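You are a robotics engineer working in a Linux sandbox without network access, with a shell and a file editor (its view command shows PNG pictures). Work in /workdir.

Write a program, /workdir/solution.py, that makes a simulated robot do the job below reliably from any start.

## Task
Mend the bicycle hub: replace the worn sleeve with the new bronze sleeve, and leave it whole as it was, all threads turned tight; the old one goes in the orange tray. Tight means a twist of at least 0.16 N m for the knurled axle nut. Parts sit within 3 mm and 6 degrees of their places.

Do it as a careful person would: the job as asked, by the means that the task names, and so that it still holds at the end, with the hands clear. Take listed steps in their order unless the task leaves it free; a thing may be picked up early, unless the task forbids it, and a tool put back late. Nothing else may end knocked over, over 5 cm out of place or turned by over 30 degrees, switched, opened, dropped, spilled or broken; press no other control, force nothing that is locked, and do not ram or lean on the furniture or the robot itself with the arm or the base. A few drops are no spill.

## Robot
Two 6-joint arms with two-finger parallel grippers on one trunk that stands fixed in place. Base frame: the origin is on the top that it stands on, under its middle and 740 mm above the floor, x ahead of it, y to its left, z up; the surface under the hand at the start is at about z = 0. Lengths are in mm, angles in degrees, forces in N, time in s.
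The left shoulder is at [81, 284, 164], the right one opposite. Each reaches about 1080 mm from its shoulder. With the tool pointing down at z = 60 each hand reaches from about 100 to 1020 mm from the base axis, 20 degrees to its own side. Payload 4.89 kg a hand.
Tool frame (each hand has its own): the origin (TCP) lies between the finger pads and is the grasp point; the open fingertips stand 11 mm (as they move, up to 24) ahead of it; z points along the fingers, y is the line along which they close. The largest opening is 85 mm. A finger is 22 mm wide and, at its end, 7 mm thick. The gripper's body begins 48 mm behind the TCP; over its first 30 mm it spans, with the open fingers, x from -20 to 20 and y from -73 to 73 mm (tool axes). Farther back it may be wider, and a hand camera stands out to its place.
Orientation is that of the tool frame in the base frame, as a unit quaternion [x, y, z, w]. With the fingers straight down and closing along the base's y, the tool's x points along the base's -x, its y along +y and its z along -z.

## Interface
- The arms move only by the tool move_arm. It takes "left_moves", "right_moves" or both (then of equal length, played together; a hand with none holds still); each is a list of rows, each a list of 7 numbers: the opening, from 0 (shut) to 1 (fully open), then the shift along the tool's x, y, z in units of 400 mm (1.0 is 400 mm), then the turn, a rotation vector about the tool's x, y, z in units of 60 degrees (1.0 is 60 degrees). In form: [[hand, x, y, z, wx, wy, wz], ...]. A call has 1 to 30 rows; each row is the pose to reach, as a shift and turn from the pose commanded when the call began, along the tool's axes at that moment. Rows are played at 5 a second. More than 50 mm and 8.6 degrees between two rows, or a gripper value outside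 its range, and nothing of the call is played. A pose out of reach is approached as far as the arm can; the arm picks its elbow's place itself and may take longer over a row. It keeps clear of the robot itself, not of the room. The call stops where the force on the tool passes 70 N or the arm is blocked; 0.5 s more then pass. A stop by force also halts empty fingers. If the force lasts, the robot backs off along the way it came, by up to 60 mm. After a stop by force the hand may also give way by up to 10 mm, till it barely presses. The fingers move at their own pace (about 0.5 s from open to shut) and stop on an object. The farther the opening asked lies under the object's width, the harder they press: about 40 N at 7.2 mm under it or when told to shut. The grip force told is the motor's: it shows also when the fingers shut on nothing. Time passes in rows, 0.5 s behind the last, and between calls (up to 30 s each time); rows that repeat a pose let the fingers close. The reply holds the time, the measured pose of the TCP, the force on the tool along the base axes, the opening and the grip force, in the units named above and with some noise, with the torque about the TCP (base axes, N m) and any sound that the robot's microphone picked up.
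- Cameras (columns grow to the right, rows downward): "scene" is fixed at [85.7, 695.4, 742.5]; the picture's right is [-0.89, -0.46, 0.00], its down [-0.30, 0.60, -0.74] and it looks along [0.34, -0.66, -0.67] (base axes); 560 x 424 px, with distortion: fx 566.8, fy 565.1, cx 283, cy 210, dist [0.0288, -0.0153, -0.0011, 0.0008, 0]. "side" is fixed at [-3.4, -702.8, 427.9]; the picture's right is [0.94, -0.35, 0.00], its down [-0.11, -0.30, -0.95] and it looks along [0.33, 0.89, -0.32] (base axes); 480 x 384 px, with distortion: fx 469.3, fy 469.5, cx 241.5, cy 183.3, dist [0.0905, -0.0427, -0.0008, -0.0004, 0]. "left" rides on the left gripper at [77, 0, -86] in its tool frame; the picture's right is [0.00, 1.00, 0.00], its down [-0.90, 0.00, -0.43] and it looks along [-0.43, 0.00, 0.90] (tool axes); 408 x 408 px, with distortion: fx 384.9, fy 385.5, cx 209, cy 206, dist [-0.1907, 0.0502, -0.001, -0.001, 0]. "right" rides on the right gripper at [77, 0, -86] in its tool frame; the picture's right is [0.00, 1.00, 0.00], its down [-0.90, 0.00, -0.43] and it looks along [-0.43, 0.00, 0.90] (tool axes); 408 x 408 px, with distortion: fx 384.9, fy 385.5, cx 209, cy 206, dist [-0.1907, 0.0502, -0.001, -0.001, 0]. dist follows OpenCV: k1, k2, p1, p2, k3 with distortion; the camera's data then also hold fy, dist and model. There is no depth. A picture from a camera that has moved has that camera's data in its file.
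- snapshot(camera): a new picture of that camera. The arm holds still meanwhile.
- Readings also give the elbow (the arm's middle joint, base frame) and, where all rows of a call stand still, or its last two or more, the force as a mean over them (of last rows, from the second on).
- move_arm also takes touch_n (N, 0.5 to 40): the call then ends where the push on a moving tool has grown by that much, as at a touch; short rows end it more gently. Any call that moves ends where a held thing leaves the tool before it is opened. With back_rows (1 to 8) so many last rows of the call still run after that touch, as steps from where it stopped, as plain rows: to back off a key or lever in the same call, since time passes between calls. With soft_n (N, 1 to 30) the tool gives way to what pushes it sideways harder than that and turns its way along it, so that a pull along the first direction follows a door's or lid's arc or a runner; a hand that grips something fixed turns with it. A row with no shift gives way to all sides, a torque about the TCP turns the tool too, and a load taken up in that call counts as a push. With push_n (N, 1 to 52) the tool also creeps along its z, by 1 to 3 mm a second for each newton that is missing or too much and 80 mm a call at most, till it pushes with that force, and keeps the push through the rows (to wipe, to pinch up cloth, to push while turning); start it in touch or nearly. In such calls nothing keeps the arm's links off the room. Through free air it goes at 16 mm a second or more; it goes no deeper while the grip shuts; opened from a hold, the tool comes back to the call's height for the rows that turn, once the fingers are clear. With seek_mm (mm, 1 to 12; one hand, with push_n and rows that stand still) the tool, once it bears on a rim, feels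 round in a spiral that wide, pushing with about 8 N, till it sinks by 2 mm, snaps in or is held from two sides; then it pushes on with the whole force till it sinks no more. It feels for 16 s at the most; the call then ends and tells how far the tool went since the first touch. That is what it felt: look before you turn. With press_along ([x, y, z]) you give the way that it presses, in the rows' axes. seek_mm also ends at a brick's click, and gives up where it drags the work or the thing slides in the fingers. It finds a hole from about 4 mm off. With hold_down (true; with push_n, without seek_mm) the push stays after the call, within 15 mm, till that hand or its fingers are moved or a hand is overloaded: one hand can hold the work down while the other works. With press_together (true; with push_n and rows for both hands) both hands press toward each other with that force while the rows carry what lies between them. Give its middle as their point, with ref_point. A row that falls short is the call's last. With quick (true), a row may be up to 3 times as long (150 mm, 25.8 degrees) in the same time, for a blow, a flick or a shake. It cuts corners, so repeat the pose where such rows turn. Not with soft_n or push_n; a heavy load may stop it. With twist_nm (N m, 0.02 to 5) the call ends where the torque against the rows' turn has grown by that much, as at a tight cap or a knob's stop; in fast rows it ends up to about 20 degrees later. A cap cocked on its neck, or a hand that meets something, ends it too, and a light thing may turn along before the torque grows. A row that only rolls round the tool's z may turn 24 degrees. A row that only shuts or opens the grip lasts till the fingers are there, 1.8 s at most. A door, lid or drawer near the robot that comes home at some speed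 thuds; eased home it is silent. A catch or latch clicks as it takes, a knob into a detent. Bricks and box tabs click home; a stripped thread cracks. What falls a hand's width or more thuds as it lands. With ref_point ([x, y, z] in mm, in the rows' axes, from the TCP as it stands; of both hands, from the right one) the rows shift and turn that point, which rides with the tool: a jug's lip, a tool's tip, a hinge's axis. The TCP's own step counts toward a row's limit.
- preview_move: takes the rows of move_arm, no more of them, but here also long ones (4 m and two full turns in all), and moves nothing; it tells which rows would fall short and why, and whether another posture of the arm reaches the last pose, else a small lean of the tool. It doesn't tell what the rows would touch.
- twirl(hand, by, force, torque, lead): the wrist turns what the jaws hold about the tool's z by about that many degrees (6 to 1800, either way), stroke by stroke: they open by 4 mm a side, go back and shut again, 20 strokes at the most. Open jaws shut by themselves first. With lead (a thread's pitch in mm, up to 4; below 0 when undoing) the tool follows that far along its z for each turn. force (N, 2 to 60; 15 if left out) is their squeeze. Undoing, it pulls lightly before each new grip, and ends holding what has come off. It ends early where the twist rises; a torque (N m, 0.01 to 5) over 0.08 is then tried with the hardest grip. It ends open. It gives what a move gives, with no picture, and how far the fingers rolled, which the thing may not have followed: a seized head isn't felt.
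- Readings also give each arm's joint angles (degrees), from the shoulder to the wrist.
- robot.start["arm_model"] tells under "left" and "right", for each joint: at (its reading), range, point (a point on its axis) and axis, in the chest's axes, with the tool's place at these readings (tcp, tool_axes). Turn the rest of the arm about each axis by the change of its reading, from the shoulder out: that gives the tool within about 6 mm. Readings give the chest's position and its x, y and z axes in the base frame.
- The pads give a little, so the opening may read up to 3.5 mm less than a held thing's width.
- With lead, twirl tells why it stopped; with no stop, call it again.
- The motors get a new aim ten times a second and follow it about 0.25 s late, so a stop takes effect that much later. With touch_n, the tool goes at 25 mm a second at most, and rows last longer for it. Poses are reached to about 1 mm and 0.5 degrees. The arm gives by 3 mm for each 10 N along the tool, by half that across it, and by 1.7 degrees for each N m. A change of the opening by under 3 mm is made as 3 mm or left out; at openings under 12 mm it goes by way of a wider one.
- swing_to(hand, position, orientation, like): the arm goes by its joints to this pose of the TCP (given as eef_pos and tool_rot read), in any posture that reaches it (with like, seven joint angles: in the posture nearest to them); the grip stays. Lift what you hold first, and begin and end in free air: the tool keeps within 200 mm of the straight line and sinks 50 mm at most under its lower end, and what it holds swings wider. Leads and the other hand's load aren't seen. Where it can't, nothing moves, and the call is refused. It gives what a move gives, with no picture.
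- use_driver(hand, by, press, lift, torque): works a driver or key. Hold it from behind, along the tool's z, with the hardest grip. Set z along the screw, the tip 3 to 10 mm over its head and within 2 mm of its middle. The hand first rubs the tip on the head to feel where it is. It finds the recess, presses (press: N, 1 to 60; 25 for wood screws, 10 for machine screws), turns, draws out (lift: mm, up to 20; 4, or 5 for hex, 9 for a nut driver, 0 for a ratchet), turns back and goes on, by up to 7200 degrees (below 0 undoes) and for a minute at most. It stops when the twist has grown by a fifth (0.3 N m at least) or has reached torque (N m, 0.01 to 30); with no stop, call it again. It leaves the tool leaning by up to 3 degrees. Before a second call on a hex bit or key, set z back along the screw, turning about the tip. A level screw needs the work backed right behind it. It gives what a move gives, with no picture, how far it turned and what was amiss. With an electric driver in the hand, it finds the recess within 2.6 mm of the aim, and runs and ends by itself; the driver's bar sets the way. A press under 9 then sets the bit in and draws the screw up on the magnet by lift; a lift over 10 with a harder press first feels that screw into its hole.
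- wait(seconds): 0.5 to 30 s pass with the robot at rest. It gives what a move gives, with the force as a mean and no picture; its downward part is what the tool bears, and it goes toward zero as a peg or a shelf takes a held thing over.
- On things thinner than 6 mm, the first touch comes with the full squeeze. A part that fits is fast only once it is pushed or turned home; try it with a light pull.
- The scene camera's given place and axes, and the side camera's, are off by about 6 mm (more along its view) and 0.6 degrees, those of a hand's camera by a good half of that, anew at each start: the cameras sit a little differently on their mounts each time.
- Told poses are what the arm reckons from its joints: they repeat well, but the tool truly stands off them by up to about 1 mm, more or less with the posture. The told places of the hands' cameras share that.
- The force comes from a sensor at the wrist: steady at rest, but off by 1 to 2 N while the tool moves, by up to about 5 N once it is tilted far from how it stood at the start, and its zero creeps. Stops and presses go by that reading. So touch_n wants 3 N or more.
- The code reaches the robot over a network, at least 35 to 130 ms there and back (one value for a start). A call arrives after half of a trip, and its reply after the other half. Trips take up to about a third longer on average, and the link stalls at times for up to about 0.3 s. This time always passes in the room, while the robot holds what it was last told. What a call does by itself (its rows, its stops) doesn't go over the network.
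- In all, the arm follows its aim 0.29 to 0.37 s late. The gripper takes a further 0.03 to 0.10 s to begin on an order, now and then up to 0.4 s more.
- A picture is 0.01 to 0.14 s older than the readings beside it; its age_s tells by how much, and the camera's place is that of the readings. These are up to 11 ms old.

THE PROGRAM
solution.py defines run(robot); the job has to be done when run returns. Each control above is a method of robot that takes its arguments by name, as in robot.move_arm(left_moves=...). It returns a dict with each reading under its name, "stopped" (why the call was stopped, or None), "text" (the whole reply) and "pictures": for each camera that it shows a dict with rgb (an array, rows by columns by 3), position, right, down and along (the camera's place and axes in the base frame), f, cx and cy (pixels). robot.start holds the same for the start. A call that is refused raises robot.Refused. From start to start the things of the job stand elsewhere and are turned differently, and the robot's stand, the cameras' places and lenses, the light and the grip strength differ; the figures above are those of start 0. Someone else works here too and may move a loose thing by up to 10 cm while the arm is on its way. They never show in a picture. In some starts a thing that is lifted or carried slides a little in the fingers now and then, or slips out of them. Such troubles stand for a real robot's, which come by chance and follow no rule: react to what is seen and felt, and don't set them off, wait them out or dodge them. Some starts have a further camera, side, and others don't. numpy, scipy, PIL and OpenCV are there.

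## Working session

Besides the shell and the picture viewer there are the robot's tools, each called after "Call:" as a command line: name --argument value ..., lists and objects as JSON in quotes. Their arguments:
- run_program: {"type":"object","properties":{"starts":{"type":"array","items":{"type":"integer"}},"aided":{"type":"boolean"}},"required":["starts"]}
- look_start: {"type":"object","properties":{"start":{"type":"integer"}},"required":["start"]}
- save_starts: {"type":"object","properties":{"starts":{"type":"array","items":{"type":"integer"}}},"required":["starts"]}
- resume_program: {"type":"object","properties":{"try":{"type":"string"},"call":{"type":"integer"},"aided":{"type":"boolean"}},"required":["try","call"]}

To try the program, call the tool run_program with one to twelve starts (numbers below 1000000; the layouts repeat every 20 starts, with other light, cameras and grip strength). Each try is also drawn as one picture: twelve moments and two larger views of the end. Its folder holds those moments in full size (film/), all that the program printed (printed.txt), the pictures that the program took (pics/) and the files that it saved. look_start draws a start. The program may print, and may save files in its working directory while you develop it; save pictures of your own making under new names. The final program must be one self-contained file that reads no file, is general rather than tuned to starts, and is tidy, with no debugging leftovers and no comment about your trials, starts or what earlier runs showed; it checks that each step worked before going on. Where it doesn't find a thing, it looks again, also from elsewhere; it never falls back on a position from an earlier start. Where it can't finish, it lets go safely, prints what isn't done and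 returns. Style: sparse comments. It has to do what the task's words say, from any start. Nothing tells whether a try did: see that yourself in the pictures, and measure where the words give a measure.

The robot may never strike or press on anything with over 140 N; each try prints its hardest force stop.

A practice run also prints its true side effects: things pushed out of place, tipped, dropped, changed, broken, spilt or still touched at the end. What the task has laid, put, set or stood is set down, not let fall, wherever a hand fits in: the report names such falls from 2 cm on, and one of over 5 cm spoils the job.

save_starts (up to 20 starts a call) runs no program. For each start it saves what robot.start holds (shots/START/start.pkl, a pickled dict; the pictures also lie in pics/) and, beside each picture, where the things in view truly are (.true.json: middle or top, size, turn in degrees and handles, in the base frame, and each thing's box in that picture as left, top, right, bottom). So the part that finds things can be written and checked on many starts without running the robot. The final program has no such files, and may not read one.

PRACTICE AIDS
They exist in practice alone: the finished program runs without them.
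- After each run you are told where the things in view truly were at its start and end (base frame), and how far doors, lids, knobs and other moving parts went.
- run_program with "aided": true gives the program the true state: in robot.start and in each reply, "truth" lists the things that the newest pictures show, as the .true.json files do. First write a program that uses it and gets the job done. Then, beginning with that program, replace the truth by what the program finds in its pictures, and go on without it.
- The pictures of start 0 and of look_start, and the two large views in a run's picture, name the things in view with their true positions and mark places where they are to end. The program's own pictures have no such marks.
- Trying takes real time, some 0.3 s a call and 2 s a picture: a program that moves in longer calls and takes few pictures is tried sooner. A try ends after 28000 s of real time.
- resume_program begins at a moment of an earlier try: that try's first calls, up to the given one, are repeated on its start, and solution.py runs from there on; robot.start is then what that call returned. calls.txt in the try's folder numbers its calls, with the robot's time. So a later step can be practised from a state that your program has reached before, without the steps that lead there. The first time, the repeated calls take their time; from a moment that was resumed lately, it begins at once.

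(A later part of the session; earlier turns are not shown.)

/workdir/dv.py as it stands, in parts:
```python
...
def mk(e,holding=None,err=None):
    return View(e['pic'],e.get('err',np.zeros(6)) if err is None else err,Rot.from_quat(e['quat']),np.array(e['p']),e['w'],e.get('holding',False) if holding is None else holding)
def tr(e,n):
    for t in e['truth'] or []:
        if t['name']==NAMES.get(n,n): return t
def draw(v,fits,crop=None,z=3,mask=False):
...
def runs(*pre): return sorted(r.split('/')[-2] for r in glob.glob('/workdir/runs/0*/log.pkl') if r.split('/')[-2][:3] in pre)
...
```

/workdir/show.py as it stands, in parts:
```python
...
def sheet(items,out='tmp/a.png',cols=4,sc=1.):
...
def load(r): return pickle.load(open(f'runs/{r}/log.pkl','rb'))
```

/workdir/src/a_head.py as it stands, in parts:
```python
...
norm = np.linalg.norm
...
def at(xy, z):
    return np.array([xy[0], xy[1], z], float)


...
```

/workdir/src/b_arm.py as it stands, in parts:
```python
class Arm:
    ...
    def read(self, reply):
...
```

```bash
cd /workdir && sed -n 1,360p src/g_job.py
```

```text
Hold = namedtuple('Hold', 'part width offset axis angle')
NADIR = 25.6
STAND_OFF = 45.0
SURVEY = [(290, 260), (480, 100), (290, -10), (250, -230)]
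OUTSKIRTS = [(330, 560), (560, 400), (540, -260), (60, 170), (40, -170), (100, 700), (330, -440)]


def stances(hold):
    """Ways to put a held part on the table, the best first: (cost, tool pitch, TCP height, tilt of the part)."""
    shape, found = hold.part.shape, []
    tilts = [(0, 0), (7, 0.1), (14, 0.25), (180, 4)]
    tilts += [(50, 1), (60, 1.1), (70, 1.3)] if shape.radius > 1.5 * shape.height else [(90, 2)]
    hand = hand_model(round(hold.width))
    for tilt, cost in tilts:
        pitch = hold.angle - np.copysign(tilt, hold.angle)
        rot = DOWN * turn(Y * pitch)
        if abs(pitch) < 61:
            resting = shape.rest_height(rot.apply(hold.axis)) - rot.apply(hold.offset)[2]
            fall = max((hand[:, 3] - rot.apply(hand[:, :3])[:, 2]).max() + 0.5 - resting, 0)
            if fall < 4:
                found.append((cost + fall / 10 + abs(pitch) / 200, pitch, resting + fall, tilt))
    return sorted(found)


def holds(part):
    """Ways to hold a part, each with a cost: along its axis, or across it at an angle."""
    found = [(0.0, Hold(part, part.width, Z * part.above, -Z, 0))]
    middle, half, width = part.waist
    for angle in np.outer([15, 25, 35, 45, 55, 65, 90, 115, 125, 135, 145, 180], [1, -1]).ravel():
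        axis = turn(-Y * angle).apply(-Z)
        for along in (0, -6.5, 6.5) if half > 15 else (0,):
            for depth, aside in [(d, a) for d in (12, 8, 5, 3) for a in (0, 3, -3, 6, -6)]:
                offset = X * aside + Z * (fingertip(width) - depth) - axis * (middle + along)
                hold = Hold(part, width, offset, axis, angle)
                skin = offset + part.shape.skin @ frame(axis).T
                on_pad = (np.abs(skin[:, 0]) < 13) & (skin[:, 2] < fingertip(width) + 2)
                if (np.abs(skin[on_pad, 1]) > width / 2 + 1.5).any() or skin[:, 2].min() < -40:
                    continue
                ways = stances(hold)
                if ways:
                    found.append((1 + ways[0][0] + 2 / depth + abs(aside) / 25, hold))
    return found


class Mechanic:
    def __init__(self, robot):
        self.robot = robot
        self.arm, self.idle_arm = Arm(robot, 'left'), Arm(robot, 'right')
        self.parts = make_parts()
        self.bench = Bench(self.parts, [self.arm.base, self.idle_arm.base])
        self.camera_error = np.zeros(6)
        self.held = None
        self.gauge_bias = np.zeros(3)
        self.last_seen = {}
        self.put_down_yaw = {}
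        self.inspections = 0

    # Moving

    def gaps(self, poses, width, skip=(), in_transit=False):
        """Free space round the hand at each pose; negative where it would meet something."""
        spheres = hand_model(round(width))
        if in_transit and self.held:
            load = self.held.offset + self.held.part.shape.skin @ frame(self.held.axis).T
            spheres = np.concatenate([spheres, np.insert(load, 3, 0, axis=1)])
        points = np.array([[*(pos + rot.apply(spheres[:, :3])), *self.arm.wrist_joints(pos, rot)[0]]
                           for pos, rot in poses])
        radii = np.append(spheres[:, 3], [62] * 5)
        gaps = self.bench.distance(points, skip)
        if in_transit and self.bench.hub is not None:
            column = np.maximum(norm((points - self.bench.hub)[..., :2], axis=-1) - 25, points[..., 2] - AXLE_TOP - 4)
            gaps = np.minimum(gaps, np.minimum(column, points[..., 2] - 10))
        return np.where(points[..., 2] < radii, -1, gaps - radii).min(axis=1)

    def move(self, action):
        """Run a move, watching what the hand holds. False if it met something on the way."""
        for _ in range(3):
            arrived = action()
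            if self.held and abs(self.arm.width - self.held.width) > 5:
                part = self.held.part
                self.last_seen[part], self.held = self.arm.tcp, None
                raise Slipped(f'the {part.name} slipped out of the fingers')
            if arrived or 'force' in (self.arm.stopped or ''):
                return arrived
        return False

    def line(self, pos, step=25.0, **options):
        if not self.move(lambda: self.arm.line(pos, step, **options)):
            raise Blocked('the hand was stopped on its way')

    def touches(self, pos, step, force):
        return not self.move(lambda: self.arm.line(pos, step, touch_n=force))

    def travel(self, pos, rot, opening=0):
        """Go up as far as the things in between demand, across, and gently down."""
        arm = self.arm
        for height in np.arange(max(arm.pos[2], pos[2], 0 if self.held else 120), 560, 6):
            start, end = (at(arm.pos, height), arm.rot), (at(pos, height), rot)
            if self.gaps([start] + arm.arc(start, end, 20), max(arm.width, opening), in_transit=True).min() > 11:
                break
        if height > arm.pos[2] + 0.5:
            self.line(at(arm.pos, height), 20)
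        arm.opening = opening or arm.opening
        if not self.move(lambda: arm.follow(arm.arc((arm.pos, arm.rot), (at(pos, height), rot), 30))):
            raise Blocked('the hand was stopped on its way')
        clear = max(pos[2], 210 + (self.held.offset[2] if self.held else 0))
        if height > clear + 0.5:
            self.line(at(pos, clear), 20)
        if arm.pos[2] > pos[2] + 0.5:
            self.line(pos, 10, touch_n=10)

    def release(self):
        self.arm.jaws(self.held.width + 16)
        self.held = None
        self.line(self.arm.pos - self.arm.rot.apply(Z) * STAND_OFF, 10)

    def back_off(self):
        if not self.held and self.arm.width > 5:
            self.arm.jaws(self.arm.width + 10)
        self.arm.line(at(self.arm.pos, np.clip(self.arm.pos[2] + 70, 215, 500)), 12)

    def park_idle_arm(self):
        arm = self.idle_arm
        arm.line(at(arm.pos, 430))
        if not arm.follow(arm.arc((arm.pos, arm.rot), (arm.base + [40, -495, 430], orient(-100)))):
            raise GiveUp('the right arm could not move aside')

    # Seeing

    def snap(self):
        arm = self.arm
        picture = self.robot.snapshot(camera=arm.side)['pictures'][arm.side]
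        return View(picture, self.camera_error, arm.tool, arm.tcp, arm.width, self.held is not None)

    def look(self, target, distance, pitch=0.0, yaw=0.0, skip=()):
        """A view of the target from about this pitch and yaw of the tool; None if there is no free place."""
        options = sorted((abs(y) / 60 + abs(p - pitch) / 20, yaw + y, p)
                         for y in range(-165, 181, 15) for p in {pitch, 0.0, NADIR, -18.0, 40.0})
        refused = 0
        for _, y, p in options:
            rot = orient(y) * turn(Y * p)
            along = rot.apply(CAMERA_ALONG)
            pos = target - along * distance - rot.apply(CAMERA_AT)
            sight = target - np.outer(np.arange(30, distance - 40, 10), along)
            if (self.arm.suits(pos, rot) and self.bench.distance(sight, skip).min() > 10
                    and self.gaps([(pos + Z * up, rot) for up in (0, 50, 100)], 85).min() > 15):
                if self.arm.reaches([(pos + Z * 60, rot), (pos, rot)]):
                    self.travel(pos, rot, 85)
                    return self.snap()
                refused += 1
                if refused > 25:
                    break
        return None

    def overviews(self, places, distance=560.0, yaw=0.0):
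        for place in places:
            view = self.look(at(place, 0), distance, NADIR, yaw, self.parts)
            if view:
                yield view

    def calibrate(self, guess):
        """Look at the hub from all round to learn both its axis and how the camera sits on the hand."""
        views = []
        for *offset, yaw in [(40, -60, 290, 0), (-30, 60, 290, 0), (0, 0, 200, 90), (0, 0, 200, -170),
                             (0, 0, 200, -90), (0, 0, 200, 0)]:
            if self.arm.reaches([(guess + offset, orient(yaw))]):
                self.travel(guess + offset, orient(yaw))
                views.append(self.snap())
        if len(views) < 4:
            return []
        middle = guess + Z * STACK_MIDDLE
        centres = lattice(middle - [20, 20, 0], middle + [20, 20, 0], 1.0)
        pixels = [view.project(centres[scores(STACK, [view], centres, Z, 0.7).argmax()] + Z * 40) for view in views]
        spread = np.array([10, 10, 2.5, 2.5, 4.5, 0.35, 0.35, 0.35])

        def misfit(x):
            return np.concatenate([x / spread] + [view.project(middle + at(x, 40), view.pose(x[2:])) - pixel
                                                  for view, pixel in zip(views, pixels)])

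        rough = least_squares(misfit, np.zeros(8), loss='soft_l1').x
        fit = rough + align(STACK, views, lambda x: (middle + at(rough + x, 0), Z, (rough + x)[2:]), spread)
        for view in views:
            view.correct(fit[2:])
        if sighting(STACK, views, middle + at(fit, 0), Z).quality < 0.25:
            return []
        self.bench.hub, self.camera_error = guess + at(fit, 0), fit[2:]
        return views

    def survey(self):
        bench = self.bench
        self.line(at(self.arm.pos, 450))
        views, close = [], []
        for places, yaw in ((SURVEY, 0), (SURVEY + OUTSKIRTS[:3], -60)):
            views += self.overviews(places, yaw=yaw)
            for guess in [] if close else bench.hub_guesses(views):
                close = close or self.calibrate(guess)
            if close:
                for view in views:
                    view.correct(self.camera_error)
                    bench.note_table(view)
                bench.note_holder(views + close)
                if bench.note_tray(views) & bench.note_leaflet():
                    break
        if not close or bench.tray is None:
            raise GiveUp('the tray was not found' if close else 'the hub was not found')
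        for part in self.parts[:-1]:
            part.centre = at(bench.hub, part.home)
        new = self.parts[-1]
        found = leaders([seen for view in views for seen in self.candidates(new, view)], 1)
        if found and found[0].axis[2] > 0.99:
            new.centre = found[0].centre
        else:
            self.last_seen[new] = bench.hub
            self.locate(new)

    def find_tray(self):
        """Find where the tray stands now, and give the view that showed it."""
        for k, place in enumerate([self.bench.tray.centre] * 2 + SURVEY):
            views = list(self.overviews([place], 560 if k else 420))
            if self.bench.note_tray(views):
                return views
        raise GiveUp('the tray was not found')

    def resting_poses(self, part, views, places, slack, step):
        """The likeliest ways in which the part stands or lies at these places, or sits on the axle."""
        bench, shape = self.bench, part.shape
        fixed = [other for other in self.parts if not bench.on_axle(other)]
        found = []
        for axis in resting_axes(part, step):
            centres = places * [1, 1, 0] + np.outer(bench.floor(places) + shape.rest_height(axis), Z)
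            centres = centres[bench.distance(centres, fixed) > 3]
            if len(centres):
                found += best_places(shape, views, centres, axis, slack)
        found = [polish(shape, views, s.centre, s.axis, 1.5 * slack, True) for s in leaders(found, 8)]
        if len(places) and norm((places - bench.hub)[:, :2], axis=1).min() < 40:
            centres = bench.hub + np.outer(np.arange(part.home - 1, AXLE_TOP + shape.height / 2 + 3, 0.5), Z)
            seen = leaders(best_places(shape, views, centres, Z, 0.7, 25), 1)[0]
            found.append(polish(shape, views, seen.centre, Z, 1, True))
        return [seen for seen in found if self.plausible(part, views, seen)]

    def leaning_poses(self, part, views, middle, reach, slack):
        """The likeliest poses of any tilt near middle, propped on whatever is there."""
        shape, bench = part.shape, self.bench
        centres = lattice(middle - reach, middle + reach, 1.7 * slack)
        gap = np.minimum(bench.distance(centres), centres[:, 2])
        centres = centres[(gap > -6) & (gap < shape.radius + 6) & (centres[:, 2] > shape.rest_height(Z) * 0.7)]
        if not len(centres):
            return []
        found = [s for axis in any_axes(part) for s in best_places(shape, views, centres, axis, slack)]
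        found = [polish(shape, views, s.centre, s.axis, 3, False) for s in leaders(found, 14)]
        return [seen for seen in found if self.plausible(part, views, seen)]

    def plausible(self, part, views, seen):
        """Whether a sighting has the part's colour and stands clear of the table, the holder and the hub."""
        points = seen.centre + part.shape.skin @ frame(seen.axis).T
        loose = [other for other in self.parts if not self.bench.on_axle(other)]
        gap = min(self.bench.distance(points, loose).min(), points[:, 2].min())
        return seen.quality > 0.1 and gap > -4.5 and has_colour(part, views, seen)

    def candidates(self, part, view):
        """Where the part may be in a view from afar."""
        bench = self.bench
        bench.note_table(view)
        places = lattice(at(view.eye, 0) - [420, 420, 0], at(view.eye, 0) + [420, 420, 0], 3.5)
        places = places[view.shows(places + Z * 10) & bench.on_table(places)]
        window = np.ones((int(part.shape.radius * view.f / view.eye[2]) * 2 + 1,) * 2)
        busy = cv2.dilate(np.hypot(view.gx, view.gy).max(axis=2), window)
        places = places[view.lookup(busy, places + Z * 10) > 3 * EDGE_FLOOR]
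        for share in np.arange(0, 0.5, 0.05):
            sight = places + Z * 20 + (view.eye - places) * share
            places = places[bench.leaflet_distance(sight) > 0]
        found = self.resting_poses(part, [view], places, 2.0, 20) if len(places) else []
        found = [s for s in found if bench.loose_distance(s.centre) > 0 or part.hues]
        return leaders(found, 3, apart=25, turned=180)

    def guesses(self, part):
        """Places worth a closer look: near where the part was last, round the hub, then farther and farther."""
        hub, last = self.bench.hub, self.last_seen[part]
        others = sorted(SURVEY + OUTSKIRTS, key=lambda place: norm(place - last[:2]))
        for yaw in (0, -90):
            for view in self.overviews([last], 430, yaw):
                yield from self.candidates(part, view)
            if yaw or norm((last - hub)[:2]) < 130:
                views = [self.look(hub + Z * 85, 330, yaw=y + yaw / 2, skip=self.parts) for y in (80, -40, -160)]
                views = [view for view in views if view]
                if views:
                    found = self.leaning_poses(part, views, hub + Z * 95, np.array([85, 95, 90]), 2.5)
                    yield from leaders(found, 2, apart=25, turned=180)
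            for view in self.overviews(others, yaw=yaw):
                yield from self.candidates(part, view)

    def inspect(self, part, guess):
        """Look closely from two sides; take the pose if it is this part rather than another."""
        self.inspections += 1
        distance = 165 + 1.2 * max(part.shape.height, 2 * part.shape.radius)
        views = [self.look(guess.centre, distance, yaw=y + 35 * (self.inspections % 3), skip=self.parts)
                 for y in (-130, -20)]
        views = [view for view in views if view]
        if not views:
            return False
        places = lattice(guess.centre - [20, 20, 0], guess.centre + [20, 20, 0], 2.0)
        found = self.resting_poses(part, views, places, 1.2, 12)
        if strongest(found).quality < 0.5:
            leaning = self.leaning_poses(part, views, guess.centre, 16, 1.5)
            found += [s._replace(score=0.85 * s.score) for s in leaning]
        best = strongest(found)
        if best.quality < 0.18:
            return False
        places = lattice(best.centre - [8, 8, 0], best.centre + [8, 8, 0], 2.0)
        for rival in self.parts:
            if rival is not part and not self.bench.on_axle(rival) and best.centre[2] < 50:
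                other = strongest(self.resting_poses(rival, views, places, 1.2, 20))
                if other.score > best.score and other.quality > 0.8 * best.quality:
                    return False
        part.centre, part.axis = best.centre, best.axis * (-1 if part.two_way and best.axis[2] < 0 else 1)
        return True

    def locate(self, part):
        tried = []
        for guess in self.guesses(part):
            if sum(norm(guess.centre - place) < 15 for place in tried) < 2:
                tried.append(guess.centre)
                if self.inspect(part, guess):
                    return
        raise GiveUp(f'the {part.name} was not found')

    def lose_track(self, part):
        self.last_seen[part], part.centre = part.centre, None

    def confirm(self, part):
        """Check from close by that the part is as believed; its centre as seen now, or None."""
        views = [self.snap()]
        seen = polish(part.shape, views, part.centre, part.axis, 7, True)
        upright = abs(part.axis[2]) > 0.99
        if upright and not part.two_way and not self.bench.on_axle(part):
            if polish(part.shape, views, seen.centre, -part.axis, 5, True).score > seen.score:
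                return None
        if seen.quality > (0.25 if upright else 0.1) and has_colour(part, views, seen):
            return seen.centre if upright or norm(seen.centre - part.centre) > 2.5 else part.centre
        return None

    def gauge(self, just_gripped=False):
        """Follow how far the part that is held by its top has slid in the fingers since it was gripped."""
        arm, hold, views = self.arm, self.held, [self.snap()]
        shape, tool, axis = hold.part.shape, arm.tool, -arm.tool.apply(Z)
        slides = lattice((-2, 0, -2), (2, 0, 2), 0.5) if just_gripped else lattice((-6, 0, -6), (6, 0, 13), 0.5)
        centres = arm.tcp + tool.apply(Z * hold.part.above + slides)
        centre = centres[scores(shape, views, centres, axis, 0.4).argmax()]
        centre = centre + align(shape, views, lambda x: (centre + x, axis, None), np.ones(3))
        offset = tool.inv().apply(centre - arm.tcp)
        clear = sighting(shape, views, centre, axis).quality > 0.25
        if just_gripped:
            self.gauge_bias = (offset - hold.offset) * clear
        elif clear:
            self.held = hold._replace(offset=offset - self.gauge_bias)

    # Handling

    def plan_grip(self, part):
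```

```bash
cd /workdir && sed -n 361,700p src/g_job.py
```

```text
        """The best free and reachable way to take hold of the part as it lies: (hold, TCP, rotation)."""
        if self.bench.on_axle(part):
            return holds(part)[0][1], at(self.bench.hub, part.centre[2] + part.above), orient(0)
        usual, options = self.put_down_yaw.get(part, 0), []
        ways = holds(part)
        for axis in (part.axis, -part.axis) if part.two_way else (part.axis,):
            for spin in np.arange(0, 360, 15) + (bearing(axis) if abs(axis[2]) < 0.99 else 0):
                facing = Rot.from_matrix(frame(axis)) * orient(spin)
                rots = {angle: facing * turn(Y * angle) for angle in {hold.angle for _, hold in ways}}
                for cost, hold in ways:
                    tool = rots[hold.angle].as_matrix()
                    if -tool[2, 2] > 0.48 and (abs(tool[2, 1]) < 0.3 or hold.angle == 0):
                        cost += (1 + tool[2, 2]) / 2 + abs(tool[2, 1]) + abs(wrap(bearing(-tool[:, 0]) - usual)) / 900
                        options.append((cost, hold, part.centre - tool @ hold.offset, rots[hold.angle]))
        options.sort(key=lambda option: option[0])
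        refused = []
        for margin, limit in ((12, 1), (1, np.inf)):
            for cost, hold, pos, rot in options:
                if cost > limit or len(refused) > 30:
                    break
                if any((rot * other.inv()).magnitude() < 0.01 for other in refused) or not self.arm.suits(pos, rot):
                    continue
                if self.grip_is_free(hold, pos, rot, margin):
                    above = pos - rot.apply(Z) * STAND_OFF
                    if self.arm.reaches([(above + Z * 100, rot), (above, rot), (pos, rot), (pos + Z * 100, rot)]):
                        return hold, pos, rot
                    refused.append(rot)
        raise GiveUp(f'the {part.name} lies where the hand cannot take it')

    def grip_is_free(self, hold, pos, rot, margin):
        hand = hand_model(round(hold.width))
        if (pos[2] + rot.apply(hand[:, :3])[:, 2] - hand[:, 3]).min() < 1:
            return False
        skip = [] if hold.angle else [hold.part]
        back = -rot.apply(Z)
        way = [pos + back * d for d in (0, 12, 25)] + [pos + back * STAND_OFF + Z * up for up in (0, 40, 90)]
        return (self.gaps([(pos, rot)], hold.width + 4, skip).min() > margin
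                and self.gaps([(p, rot) for p in way], min(hold.width + 16, 85), skip).min() > margin
                and self.gaps([(pos + Z * up, rot) for up in (15, 40, 80)], hold.width, [hold.part]).min() > margin)

    def pick(self, part):
        """Try once to take hold of the part."""
        if part.centre is None:
            self.locate(part)
        arm = self.arm
        hold, pos, rot = self.plan_grip(part)
        back = -rot.apply(Z)
        self.travel(pos + back * STAND_OFF, rot, min(hold.width + 16, 85))
        centre = self.confirm(part)
        if centre is None:
            self.lose_track(part)
            return
        if not self.bench.on_axle(part) and norm(centre - part.centre) > 0.1:
            pos, part.centre = pos + centre - part.centre, centre
            self.line(pos + back * STAND_OFF)
        met = self.touches(pos, 5, 8) and norm(arm.pos - pos) > 2.5
        if not met:
            arm.jaws(0)
        self.lose_track(part)
        if met or abs(arm.width - hold.width) > 4:
            arm.jaws(hold.width + 16)
            self.line(pos + back * STAND_OFF, 10)
            return
        self.held = hold._replace(width=arm.width, offset=hold.offset + arm.tool.inv().apply(pos - arm.tcp) * [1, 0, 1])
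        if hold.angle == 0:
            self.gauge(just_gripped=True)

    def plan_place(self, spots):
        """A free and reachable pose in which to let go of the held part: (TCP, rotation, tilt of the part)."""
        hold, refused = self.held, 0
        for _, pitch, height, tilt in stances(hold):
            for spot in spots:
                options = []
                for yaw in range(-180, 180, 15):
                    rot = orient(yaw) * turn(Y * pitch)
                    pos = at(spot - rot.apply(hold.offset), spot[2] + height)
                    back = -rot.apply(Z) * STAND_OFF
                    poses = [(p, rot) for p in (pos, pos + Z * 50, pos + back, pos + back + Z * 60)]
                    if tilt > 80:
                        poses += self.next_grips(spot, yaw, hold.angle, tilt)
                    if all(self.arm.suits(*pose) for pose in poses):
                        gap = self.gaps(poses, min(hold.width + 16, 85)).min()
                        options.append((abs(yaw) / 20 - min(gap, 30), yaw, gap, poses))
                for _, _, gap, poses in sorted(options)[:3]:
                    if gap > 6 and refused < 30:
                        if self.arm.reaches([(poses[0][0] + Z * 120, poses[0][1]), *poses[:3]]):
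                            return *poses[0], tilt
                        refused += 1
        raise GiveUp(f'there is no place to put the {hold.part.name} down')

    @staticmethod
    def next_grips(spot, yaw, angle, tilt):
        """Roughly where the hand must be to turn a part on further from where it is about to be laid."""
        return [(spot + Z * 32, orient(yaw) * turn(Y * (-np.copysign(45, angle) if tilt == 90 else 50)))]

    def set_down(self, spots=None):
        """Put the held part down, as near upright as the grip allows."""
        hold, part, arm = self.held, self.held.part, self.arm
        pos, rot, tilt = self.plan_place(spots or self.bench.free_spots(part))
        self.travel(pos + Z * 30, rot)
        if spots and not self.tray_is_below():
            raise Blocked('the tray has been moved')
        self.touches(pos - Z * 8, 3, 4)
        if arm.pos[2] > pos[2] + 17:
            self.bench.avoided.append(Box(at(pos, 20), 0, (40, 40, 20)))
            raise Blocked('something stands where the part was to go')
        self.release()
        centre = pos + rot.apply(hold.offset)
        if hold.angle == 0:
            part.centre, part.axis = centre, Z
            self.put_down_yaw[part] = yaw_and_lean(rot)[0]
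        else:
            self.last_seen[part] = centre

    def tray_is_below(self):
        view, tray = self.snap(), self.bench.tray
        floor = at(tray.centre, 4) + turn(Z * tray.yaw).apply(lattice((-40, -50, 0), (40, 50, 0), 5))
        return is_green(view.lookup(view.hsv, floor[view.shows(floor)])).mean() < 0.1

    def fetch(self, part):
        """End holding the part upright by its top, standing it up first if need be."""
        for _ in range(10):
            if not self.held:
                self.pick(part)
            if self.held and self.held.angle == 0:
                return
            if self.held:
                self.set_down()
        raise GiveUp(f'the {part.name} could not be picked up')

    # The steps of the job

    def pulls_free(self):
        arm = self.arm
        self.line(arm.pos, hold=1)
        start, force = arm.pos, arm.force[2]
        self.line(start + Z * 3, 1.5, hold=2)
        if force - arm.force[2] < 4:
            return True
        self.line(start)
        return False

    def regrip(self, wrist):
        """Open, wind the wrist to this angle, and grip the nut squarely again."""
        arm, hold, nut = self.arm, self.held, self.held.part
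        self.last_seen[nut] = centre = at(self.bench.hub, self.held_centre()[2])
        self.held = None
        arm.jaws(hold.width + 13)
        arm.roll(arm.wrist - wrist)
        if norm(centre + Z * nut.above - arm.pos) > 0.4:
            self.line(centre + Z * nut.above, 4)
        arm.jaws(0)
        if abs(arm.width - nut.width) > 4:
            raise Slipped('the nut is no longer on the axle')
        self.held = hold._replace(offset=Z * (arm.tcp - centre)[2])

    def unscrew(self, nut):
        arm = self.arm
        self.fetch(nut)
        for _ in range(14):
            if norm(self.held_centre() - at(self.bench.hub, nut.home)) > 6 and self.pulls_free():
                self.line(arm.pos + Z * 12, 4)
                self.move(lambda: arm.roll(arm.wrist))
                return
            self.regrip(-165)
            self.move(lambda: arm.roll(arm.wrist - 165, PITCH))
        raise GiveUp('the nut does not come off')

    def take_off(self, part):
        if part.centre is None and not self.held:
            self.locate(part)
            if part.tilt < 5 and part.centre[2] < part.shape.height and self.bench.distance(part.centre, [part]) > 60:
                return
        if part is self.parts[0]:
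            self.unscrew(part)
        else:
            self.fetch(part)
        self.set_down()

    def discard(self, part):
        for _ in range(6):
            if self.held:
                self.set_down()
            if part.centre is None:
                self.locate(part)
            views = self.find_tray()
            if not self.bench.in_tray(part.centre):
                self.fetch(part)
                self.set_down([at(self.bench.tray.centre, 4)])
            elif polish(part.shape, views, part.centre, part.axis, 8, True).quality > 0.25:
                return
            else:
                self.lose_track(part)
        raise GiveUp('the worn sleeve did not stay in the tray')

    def held_centre(self):
        return self.arm.tcp + self.arm.tool.apply(self.held.offset)

    def aim(self, foot, rot=None):
        """The TCP that puts the held part on the hub's axis with its foot at this height."""
        centre = at(self.bench.hub, foot + self.held.part.shape.height / 2)
        return centre - (rot or self.arm.rot).apply(self.held.offset)

    def bring_over_axle(self, part):
        self.fetch(part)
        self.travel(self.aim(AXLE_TOP + 17, orient(0)), orient(0))
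        self.gauge()
        self.line(self.aim(AXLE_TOP + 6), 5)

    def is_seated(self, part):
        """Judge from just above the hub whether the part sits in its place."""
        views, home = [self.snap()], at(self.bench.hub, part.home)
        seen = polish(part.shape, views, home, Z, 1, True)
        part.centre, part.axis = home, Z
        return seen.quality > 0.3 and norm(seen.centre - home) < 3 and has_colour(part, views, seen)

    def slide_on(self, part):
        arm = self.arm
        if part.centre is None and not self.held:
            self.locate(part)
            if self.bench.on_axle(part) and abs(part.centre[2] - part.home) < 2.5:
                return
        self.bring_over_axle(part)
        for attempt in range(6):
            self.touches(arm.pos + Z * (part.home - 4 - self.held_centre()[2]), 3, 6)
            if self.held_centre()[2] > part.home + 2:
                self.gauge()
            if self.held_centre()[2] < part.home + 2.5:
                break
            self.move(lambda: arm.line(arm.pos, hold=2, push_n=8, seek_mm=3 + attempt // 2) or True)
        else:
            self.line(self.aim(AXLE_TOP + 15), 5)
            self.set_down()
            raise Blocked(f'the {part.name} does not go onto the axle')
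        self.release()
        if not self.is_seated(part):
            self.lose_track(part)
            raise Slipped(f'the {part.name} does not sit in its place')

    def start_thread(self, nut):
        arm = self.arm
        self.bring_over_axle(nut)
        for press in (1.2, 1.8, 2.4):
            self.line(self.aim(AXLE_TOP + 5), 4)
            self.move(lambda: arm.roll(arm.wrist - 168))
            self.gauge()
            self.line(self.aim(AXLE_TOP + 5), 4)
            self.touches(self.aim(AXLE_TOP - 6), 1.5, 4)
            self.line(arm.pos - Z * press)
            arm.revolve(self.bench.hub, 335, PITCH, twist_nm=0.15)
            if not self.pulls_free():
                return
        self.line(self.aim(AXLE_TOP + 15), 4)
        self.set_down()
        raise Blocked('the nut does not catch the thread')

    def screw_on(self, nut):
        arm = self.arm
        self.fetch(nut)
        if norm((arm.pos - self.bench.hub)[:2]) > 5 or self.pulls_free():
            self.start_thread(nut)
        for _ in range(12):
            self.regrip(165)
            if not arm.roll(330, PITCH, twist_nm=0.12) and self.tighten():
                break
        else:
            raise GiveUp('the nut does not come tight')
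        if self.held_centre()[2] > nut.home + 3:
            self.unscrew(nut)
            raise Blocked('the nut jammed above its place')
        self.release()
        if not self.is_seated(nut):
            self.lose_track(nut)
            raise Slipped('the nut does not sit in its place')

    def tighten(self):
        """Turn the nut on in small steps, feeling its twist; False if it still runs freely."""
        arm, twists = self.arm, []
        self.regrip(60)
        self.line(arm.pos, hold=2)
        slack = arm.twist
        for step in range(25):
            arm.roll(4)
            twists.append(arm.twist - slack)
            if twists[-1] > FULLY_TIGHT or (step > 8 and max(twists) < 0.1):
                break
        return max(twists) > TIGHT

    def persist(self, step, part):
        for _ in range(8):
            try:
                return step(part)
            except (Slipped, Blocked) as trouble:
                print(f'{trouble}; trying again')
                self.back_off()
        raise GiveUp(f'too much trouble with the {part.name}')

    def let_go(self):
        """Put down whatever is still held, and take the hand clear."""
        try:
            if self.held:
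                self.set_down()
        except (GiveUp, Slipped, Blocked):
            if self.held:
                self.arm.line(at(self.arm.pos, 20), 4, touch_n=5)
                self.arm.jaws(self.held.width + 16)
        self.arm.line(at(self.arm.pos, max(self.arm.pos[2], 330)), 15)


def run(robot):
    mechanic = Mechanic(robot)
    nut, sprocket, bearing, shell, worn, new = mechanic.parts
    discard = ('put the worn sleeve in the tray', mechanic.discard, worn)
    steps = [(f'take off the {part.name}', mechanic.take_off, part) for part in (nut, sprocket, bearing, shell)]
    steps += [discard] + [(f'fit the {part.name}', mechanic.slide_on, part) for part in (new, shell, bearing, sprocket)]
    steps += [('screw the axle nut on tight', mechanic.screw_on, nut), discard]
    try:
        mechanic.park_idle_arm()
        mechanic.survey()
        while steps:
            mechanic.persist(*steps[0][1:])
            steps.pop(0)
        print('The hub is mended and the worn sleeve is in the tray.')
    except (GiveUp, Slipped, Blocked, robot.Refused) as reason:
        print(f'Stopped: {reason}. Not done: ' + '; '.join(step[0] for step in steps) + '.')
    mechanic.let_go()
```

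```bash
cd /workdir && cat src/z_dev.py src/k_const.py dv.py tmp/x_drop.py build.sh lg.sh; ls runs | tail -30; ls tmp
```

```text
import pickle, sys, time, traceback, functools
main_run = run
LOG, TRUTH, STATE = [], {}, {}
NAMES = dict(zip(['axle nut', 'sprocket', 'bearing', 'hub shell', 'worn sleeve', 'bronze sleeve'],
                 ['knurled axle nut', 'sprocket', 'sealed bearing', 'hub shell', 'worn sleeve', 'bronze sleeve']))
np.set_printoptions(precision=1, suppress=True, linewidth=200)


def brief(v):
    if isinstance(v, Part):
        return f'<{v.name} {None if v.centre is None else np.round(v.centre, 1)} {np.round(v.axis, 2).tolist()}>'
    if isinstance(v, Sighting):
        return f'S({v.score:.0f} q{v.quality:.2f} {v.centre} {np.round(v.axis, 2).tolist()})'
    if isinstance(v, Hold):
        return f'H({v.part.name} w{v.width:.1f} off{v.offset} ax{np.round(v.axis, 3).tolist()} a{v.angle})'
    if isinstance(v, Rot):
        y, l = yaw_and_lean(v)
        return f'R({y:.0f} {np.round(l)})'
    if isinstance(v, View):
        return 'view'
    if isinstance(v, (list, tuple)):
        return '[' + ', '.join(brief(x) for x in v[:6]) + ']'
    if isinstance(v, np.ndarray) and v.size > 6:
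        return f'arr{v.shape}'
    if isinstance(v, float):
        return f'{v:.2f}'
    return str(v)


class Spy:
    def __init__(self, robot):
        self.real, self.start, self.Refused, self.n, self.t = robot, robot.start, robot.Refused, 0, 0

    def __getattr__(self, name):
        def call(**kw):
            if name == 'move_arm' and 'meddle' in globals():
                meddle(kw)
            r = getattr(self.real, name)(**kw)
            self.n += 1
            self.t = r.get('t', self.t)
            for t in r.get('truth') or []:
                TRUTH[t['name']] = t
            pad = ' ' * STATE['depth']
            if name == 'snapshot':
                m = STATE['m']
                tag = '/'.join(STATE['stack'])
                LOG.append(dict(tag=tag, pic=r['pictures'][kw['camera']], p=m.arm.tcp, quat=m.arm.tool.as_quat(), w=m.arm.width,
                                truth=r.get('truth'), err=m.camera_error, holding=m.held is not None, hub=m.bench.hub, n=self.n,
                                held=m.held and (m.held.part.name, *m.held[1:]),
                                parts={p.name: (p.centre, p.axis) for p in m.parts}))
                print(f'{pad}#{self.n} PIC {len(LOG) - 1}')
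                for p in m.parts:
                    for t in r.get('truth') or []:
                        if t['name'] == NAMES[p.name] and p is STATE.get('part'):
                            print(f'{pad}   truth', p.name, t['centre'], 'tilt', t.get('tilt'), t.get('foot_top_z'))
            elif name == 'preview_move':
                if 'short' in r['text']:
                    print(f'{pad}#{self.n} preview short')
            else:
                s = 'left' if 'left_moves' in kw or name != 'move_arm' else 'right'
                o = {k: v for k, v in kw.items() if 'moves' not in k}
                rows = kw.get(s + '_moves', [[0] * 7])
                print(f"{pad}#{self.n} t{self.t:.0f} {s[0]} n{len(rows)} {o or ''} p{np.array(r[s + '_eef_pos'])} {brief(Rot.from_quat(r[s + '_tool_rot']))} q6 {r[s + '_joint angles'][-1]:.0f}"
                      f" w{r[s + '_gripper_width']} F{np.array(r[s + '_force'])} T{r[s + '_ft_torque'][2]} {(r['stopped'] or '')[:60]} {[l for l in r['text'].splitlines() if 'sound' in l or 'heard' in l or 'crack' in l] or ''}")
            return r
        return call


def traced(cls, name):
    f = getattr(cls, name)

    @functools.wraps(f)
    def g(self, *a, **k):
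        STATE['m'] = self
        for x in a:
            if isinstance(x, Part) and name in ('take_off', 'discard', 'slide_on', 'screw_on', 'locate'):
                STATE['part'] = x
        pad = ' ' * STATE['depth']
        print(f'{pad}> {name} {brief(a)}')
        STATE['depth'] += 1
        STATE['stack'].append(name)
        t0 = time.process_time()
        try:
            hook = globals().get('before_' + name)
            if hook:
                hook(self, *a)
            r = f(self, *a, **k)
            print(f'{pad}< {name} = {brief(r)} cpu {time.process_time() - t0:.1f} {brief(self.held) if name == "gauge" else ""}'
                  f'{[brief(x) for x in a if isinstance(x, Part)] if name in ("inspect", "is_seated", "locate") else ""}')
            return r
        except Exception as e:
            print(f'{pad}! {name} {e!r}')
            raise
        finally:
            STATE['depth'] -= 1
            STATE['stack'].pop()
    setattr(cls, name, g)


for _n in ('survey calibrate find_tray resting_poses leaning_poses candidates inspect locate confirm gauge plan_grip pick plan_place '
           'set_down fetch pulls_free unscrew take_off discard bring_over_axle is_seated slide_on start_thread screw_on tighten let_go '
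           'back_off look').split() + list(globals().get('EXTRA_TRACE', [])):
    if hasattr(Mechanic, _n):
        traced(Mechanic, _n)

_sighting = sighting


def sighting(shape, views, centre, axis):
    s = _sighting(shape, views, centre, axis)
    if STATE['stack'] and STATE['stack'][-1] in ('confirm', 'gauge', 'is_seated', 'calibrate'):
        print(' ' * STATE['depth'] + brief(s))
    return s


def run(robot):
    STATE.update(depth=0, stack=[], rng=np.random.default_rng(int(robot.start['pictures']['left']['rgb'].sum())))
    out = sys.stdout
    sys.stdout = open('log.txt', 'w', buffering=1)
    spy = Spy(robot)
    for t in robot.start.get('truth') or []:
        TRUTH[t['name']] = t
    t0 = time.process_time()
    try:
        globals().get('dev_job', main_run)(spy)
    except Exception as e:
        traceback.print_exc(file=sys.stdout)
        print(repr(e)[:200], file=out)
    finally:
        m = STATE.get('m')
        pickle.dump(LOG, open('log.pkl', 'wb'))
        if m:
            b = m.bench
            pickle.dump(dict(hub=b.hub, err=m.camera_error, green=b.green, seen=b.seen, tray=b.tray and tuple(b.tray),
                             leaflet=b.leaflet and tuple(b.leaflet), holder=[tuple(h) for h in b.holder], start=robot.start.get('truth'),
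                             bases=b.bases), open('bench.pkl', 'wb'))
        sys.stdout.close()
        sys.stdout = out
        for line in open('log.txt'):
            if line[0] not in ' #<>!':
                print(line.rstrip()[:160])
        print(f'calls {spy.n} t {spy.t:.0f} cpu {time.process_time() - t0:.0f} pics {len(LOG)}')
PARTS = dict(zip(['knurled axle nut','sprocket','sealed bearing','hub shell','worn sleeve','bronze sleeve'], make_parts()))
STACK_Z = STACK_MIDDLE
import sys,pickle,cv2,numpy as np,glob,time
for f in ('a_head','b_arm','c_shape','d_view','e_find','f_bench','g_job','k_const'): exec(open(f'/workdir/src/{f}.py').read())
from show import sheet,load
np.set_printoptions(precision=1,suppress=True,linewidth=200)
NAMES = dict(zip(['axle nut', 'sprocket', 'bearing', 'hub shell', 'worn sleeve', 'bronze sleeve'],
                 ['knurled axle nut', 'sprocket', 'sealed bearing', 'hub shell', 'worn sleeve', 'bronze sleeve']))
def mk(e,holding=None,err=None):
    return View(e['pic'],e.get('err',np.zeros(6)) if err is None else err,Rot.from_quat(e['quat']),np.array(e['p']),e['w'],e.get('holding',False) if holding is None else holding)
def tr(e,n):
    for t in e['truth'] or []:
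        if t['name']==NAMES.get(n,n): return t
def draw(v,fits,crop=None,z=3,mask=False):
    im=v.rgb[:,:,::-1].copy()
    if mask: im[v.valid==0]=im[v.valid==0]//2+np.uint8([90,0,90])
    im=cv2.resize(im,None,fx=z,fy=z,interpolation=cv2.INTER_CUBIC)
    for k,(sh,c,a) in enumerate(fits):
        if sh is None: continue
        p,n,l=v.edges(sh,c,a,2.)
        for u in v.project(c+p): cv2.circle(im,tuple(np.int32(((u+.5)*z-.5)*16)),16 if z>1 else 4,[(0,0,255),(255,255,0),(0,255,0)][k%3],-1,cv2.LINE_AA,4)
    if crop:
        u=(v.project(fits[0][1])*z).astype(int); r=crop
        im=cv2.copyMakeBorder(im,r,r,r,r,0); u=np.clip(u,0,np.array(v.size)*z).astype(int); im=im[u[1]:u[1]+2*r,u[0]:u[0]+2*r]
    return im
def runs(*pre): return sorted(r.split('/')[-2] for r in glob.glob('/workdir/runs/0*/log.pkl') if r.split('/')[-2][:3] in pre)
def part(n): return PARTS[NAMES.get(n,n)]


DROPPED = []
def meddle(kw):
    m, rng = STATE.get('m'), STATE['rng']
    if not m or not m.held or len(kw) > 1 or 'left_moves' not in kw or len(DROPPED) >= 4:
        return
    rows = kw['left_moves']
    key = (m.held.part.name, STATE['stack'][0])
    if len(rows) < 4 or key in DROPPED or norm(rows[-1][1:4]) * 400 < 40 or rng.random() > 0.2:
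        return
    DROPPED.append(key)
    k = rng.integers(0, len(rows) - 3)
    for row in rows[k:]:
        row[0] = 1.0
    print('DROP', key, k, len(rows))
#!/bin/bash
# build.sh [dev [extra file]]
cd /workdir
cat src/a_head.py src/b_arm.py src/c_shape.py src/d_view.py src/e_find.py src/f_bench.py src/g_job.py > solution.py
[ "$1" = dev ] && { [ -n "$2" ] && cat "$2" >> solution.py; cat src/z_dev.py >> solution.py; }
python -c "import ast;ast.parse(open('solution.py').read())" && wc -l solution.py
#!/bin/bash
# lg.sh run from_call to_call : log lines without the entry lines
awk -v a=$2 -v b=$3 '{ if (match($0,/^ *#[0-9]+/)) {s=substr($0,RSTART,RLENGTH); sub(/ *#/,"",s); n=s+0} if (n>=a && n<=b) print }' /workdir/runs/$1/log.txt | grep -v "^ *> \(look\|resting\|leaning\|plan_\|candidates\|confirm\|gauge\|fetch\|pulls\|is_seated\)\|^ \[\|^ \.\.\.\|< look\|< fetch\|< pick" | sed 's/ *$//; s/R(\(-\?[0-9]*\) \[ *-\?0\. *-\?0\. *-\?0\.\])/R\1/; s/\[0.0, 0.0, 1.0\]/Z/g; s/  \+/ /g' | cut -c1-${4:-170}
011_start5
011_start7
011_start9
012_start0
012_start1
012_start2
012_start3
013_start0
013_start10
013_start4
013_start5
013_start6
013_start7
013_start8
013_start9
014_start1
014_start11
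014_start2
015_start1
015_start11
015_start12
015_start13
015_start14
015_start15
015_start16
015_start17
015_start18
015_start19
015_start2
015_start3
a.png
b.png
c1.py
cal.pkl
g1.py
g2.py
lay.py
o0.txt
o1.txt
p1.py
p2.py
sc0.png
sc1.png
sc2.png
sc3.png
t1.py
v1.py
v10.py
v11.py
v2.py
v3.py
v4.py
v5.py
v6.py
v7.py
v8.py
v9.py
x_drop.py
x_strip.py
```

```bash
cd /workdir && ls runs && cat tmp/p2.py && python - <<'E'
import pickle
L=pickle.load(open('runs/015_start2/log.pkl','rb'))
for i in (0,57,69):
    for t in L[i]['truth']: print(i,t)
E
```

```text
002_start3
003_start3
004_start3
005_start3
006_start3
007_start0
007_start13
008_start0
008_start13
009_start0
009_start13
010_start1
010_start10
010_start11
010_start12
010_start2
010_start3
010_start4
010_start5
010_start6
010_start7
010_start8
010_start9
011_start2
011_start23
011_start25
011_start3
011_start4
011_start43
011_start45
011_start5
011_start7
011_start9
012_start0
012_start1
012_start2
012_start3
013_start0
013_start10
013_start4
013_start5
013_start6
013_start7
013_start8
013_start9
014_start1
014_start11
014_start2
015_start1
015_start11
015_start12
015_start13
015_start14
015_start15
015_start16
015_start17
015_start18
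015_start19
015_start2
015_start3
exec(open('dv.py').read())
items=[]
L=load('015_start2'); B=pickle.load(open('runs/015_start2/bench.pkl','rb')); off=at(B['hub']-[300,47,0],0)
sh=part('hub shell').shape
for i,e in enumerate(L):
    t=tr(e,'hub shell')
    if t and ('inspect' in e['tag'] or 'confirm' in e['tag']): print(i,e['tag'][-8:],t['centre'],t['tilt'],t['yaw'],end=' | ')
for i,a in ((69,-Z),(70,-Z)):
    e=L[i]; v=mk(e); c=np.array(tr(e,'hub shell')['centre'])+off
    items.append(( draw(v,[(sh,c,a)],270,3.2),str(i)))
I=[i for i,e in enumerate(L) if 'inspect' in e['tag'] and tr(e,'hub shell') and tr(e,'hub shell')['tilt']==90]
for i in I[-2:]:
    e=L[i]; v=mk(e); c=np.array(tr(e,'hub shell')['centre'])+off
    items.append(( draw(v,[(sh,c,unit([1,0.01,0]))],270,3.2),str(i)))
sheet(items,cols=2)
0 {'name': 'bronze sleeve', 'centre': [392.0, -74.0, 18.0], 'size': [33.0, 33.0, 36.0], 'yaw': 154.0, 'tilt': 0, 'foot_top_z': [0.0, 36.0]}
0 {'name': 'hub shell', 'centre': [300.0, 47.0, 76.0], 'size': [55.0, 55.0, 68.0], 'yaw': -90.0, 'tilt': 0, 'foot_top_z': [42.0, 110.0]}
0 {'name': 'sprocket', 'centre': [300.0, 47.0, 129.0], 'size': [68.0, 68.0, 20.0], 'yaw': -90.0, 'tilt': 0, 'foot_top_z': [119.0, 139.0]}
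0 {'name': 'knurled axle nut', 'centre': [300.0, 47.0, 147.0], 'size': [27.0, 27.0, 15.0], 'yaw': -90.0, 'tilt': 0, 'foot_top_z': [140.0, 155.0]}
0 {'name': 'orange tray', 'top': [298.0, -199.0, 4.0], 'size': [114.0, 94.0], 'yaw': 17.0}
0 {'name': 'puncture kit', 'centre': [220.0, -980.0, 8.0], 'size': [95.0, 50.0, 16.0], 'yaw': -6.0, 'tilt': 0, 'foot_top_z': [0.0, 16.0]}
57 {'name': 'ball ring', 'centre': [300.0, 47.0, 47.0], 'size': [35.0, 35.0, 10.0], 'yaw': -90.0, 'tilt': 0, 'foot_top_z': [42.0, 52.0]}
57 {'name': 'bronze sleeve', 'centre': [300.0, 47.0, 72.0], 'size': [33.0, 33.0, 36.0], 'yaw': -60.0, 'tilt': 180, 'foot_top_z': [53.0, 90.0]}
57 {'name': 'hub shell', 'centre': [166.0, 124.0, 28.0], 'size': [55.0, 55.0, 68.0], 'yaw': 90.0, 'tilt': 90, 'foot_top_z': [-2.0, 59.0]}
57 {'name': 'sprocket', 'centre': [305.0, 215.0, 10.0], 'size': [68.0, 68.0, 20.0], 'yaw': -90.0, 'tilt': 0, 'foot_top_z': [0.0, 20.0]}
57 {'name': 'knurled axle nut', 'centre': [430.0, 103.0, 8.0], 'size': [27.0, 27.0, 15.0], 'yaw': -77.0, 'tilt': 0, 'foot_top_z': [0.0, 15.0]}
57 {'name': 'orange tray', 'top': [298.0, -199.0, 4.0], 'size': [114.0, 94.0], 'yaw': 17.0}
57 {'name': 'orange tray', 'centre': [298.0, -199.0, 15.0], 'size': [130.0, 110.0, 30.0], 'yaw': 17.0, 'tilt': 0, 'foot_top_z': [0.0, 30.0]}
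57 {'name': 'puncture kit', 'centre': [220.0, -980.0, 8.0], 'size': [95.0, 50.0, 16.0], 'yaw': -6.0, 'tilt': 0, 'foot_top_z': [0.0, 16.0]}
69 {'name': 'ball ring', 'centre': [300.0, 47.0, 47.0], 'size': [35.0, 35.0, 10.0], 'yaw': -90.0, 'tilt': 0, 'foot_top_z': [42.0, 52.0]}
69 {'name': 'bronze sleeve', 'centre': [300.0, 47.0, 72.0], 'size': [33.0, 33.0, 36.0], 'yaw': -60.0, 'tilt': 180, 'foot_top_z': [53.0, 90.0]}
69 {'name': 'hub shell', 'centre': [164.0, 115.0, 34.0], 'size': [55.0, 55.0, 68.0], 'yaw': -3.0, 'tilt': 180, 'foot_top_z': [0.0, 68.0]}
69 {'name': 'sprocket', 'centre': [305.0, 215.0, 10.0], 'size': [68.0, 68.0, 20.0], 'yaw': -90.0, 'tilt': 0, 'foot_top_z': [0.0, 20.0]}
69 {'name': 'knurled axle nut', 'centre': [430.0, 103.0, 8.0], 'size': [27.0, 27.0, 15.0], 'yaw': -77.0, 'tilt': 0, 'foot_top_z': [0.0, 15.0]}
69 {'name': 'orange tray', 'top': [298.0, -199.0, 4.0], 'size': [114.0, 94.0], 'yaw': 17.0}
69 {'name': 'orange tray', 'centre': [298.0, -199.0, 15.0], 'size': [130.0, 110.0, 30.0], 'yaw': 17.0, 'tilt': 0, 'foot_top_z': [0.0, 30.0]}
69 {'name': 'puncture kit', 'centre': [220.0, -980.0, 8.0], 'size': [95.0, 50.0, 16.0], 'yaw': -6.0, 'tilt': 0, 'foot_top_z': [0.0, 16.0]}
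```

```bash
cd /workdir && cat show.py | head -40; cat > tmp/p3.py <<'E'
exec(open('dv.py').read())
items=[]
for r in runs('011','013','015'):
    L=load(r)
    out=[]
    for i,e in enumerate(L):
        t=tr(e,'hub shell')
        if t and t['tilt']>5 and norm(np.array(e['pic']['position'])-t['centre'])<300: out.append((i,t['tilt']))
    if out: print(r,out)
L=load('015_start2'); B=pickle.load(open('runs/015_start2/bench.pkl','rb')); off=at(B['hub']-[300,47,0],0); print(off)
for i in (57,58,69,70):
    e=L[i]; v=mk(e); c=np.array(tr(e,'hub shell')['centre'])+off
    items.append(( draw(v,[(None,c,Z)],300,4),str(i)))
sheet(items,cols=2)
E
rm -f tmp/a.png; OMP_NUM_THREADS=1 python tmp/p3.py
```

```text
import pickle,cv2,numpy as np,sys
def sheet(items,out='tmp/a.png',cols=4,sc=1.):
    ims=[]
    for im,t in items:
        im=np.ascontiguousarray(im)
        if sc!=1: im=cv2.resize(im,None,fx=sc,fy=sc,interpolation=cv2.INTER_CUBIC if sc>1 else cv2.INTER_AREA)
        cv2.putText(im,t,(4,14),0,.5,(0,255,255),1); ims.append(im)
    h=max(i.shape[0] for i in ims); w=max(i.shape[1] for i in ims)
    ims=[cv2.copyMakeBorder(i,0,h-i.shape[0],0,w-i.shape[1],0) for i in ims]
    while len(ims)%cols: ims.append(ims[0]*0)
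    cv2.imwrite(out,np.vstack([np.hstack(ims[i:i+cols]) for i in range(0,len(ims),cols)]))
def load(r): return pickle.load(open(f'runs/{r}/log.pkl','rb'))
011_start25 [(30, 90), (31, 90), (33, 90)]
011_start7 [(28, 90), (29, 90), (31, 90)]
013_start0 [(14, 90), (15, 90), (16, 90), (18, 90), (19, 90), (20, 90)]
015_start1 [(18, 34), (19, 34), (21, 34), (22, 34), (23, 34), (24, 34)]
015_start11 [(18, 32), (19, 32), (22, 32), (23, 32), (24, 32), (25, 32), (26, 32)]
015_start13 [(29, 90)]
015_start17 [(40, 90), (41, 90), (42, 90)]
015_start19 [(18, 90), (19, 90), (20, 90)]
015_start2 [(41, 180), (42, 180), (43, 180), (45, 180), (46, 180), (47, 180), (49, 90), (50, 90), (51, 90), (53, 180), (54, 180), (55, 180), (57, 90), (58, 90), (59, 90), (61, 180), (62, 180), (63, 180), (65, 180), (66, 180), (67, 180), (69, 180), (70, 180), (71, 180), (73, 180), (74, 180), (75, 180), (77, 180), (78, 180), (79, 180)]
[-0.2  0.6  0. ]
```

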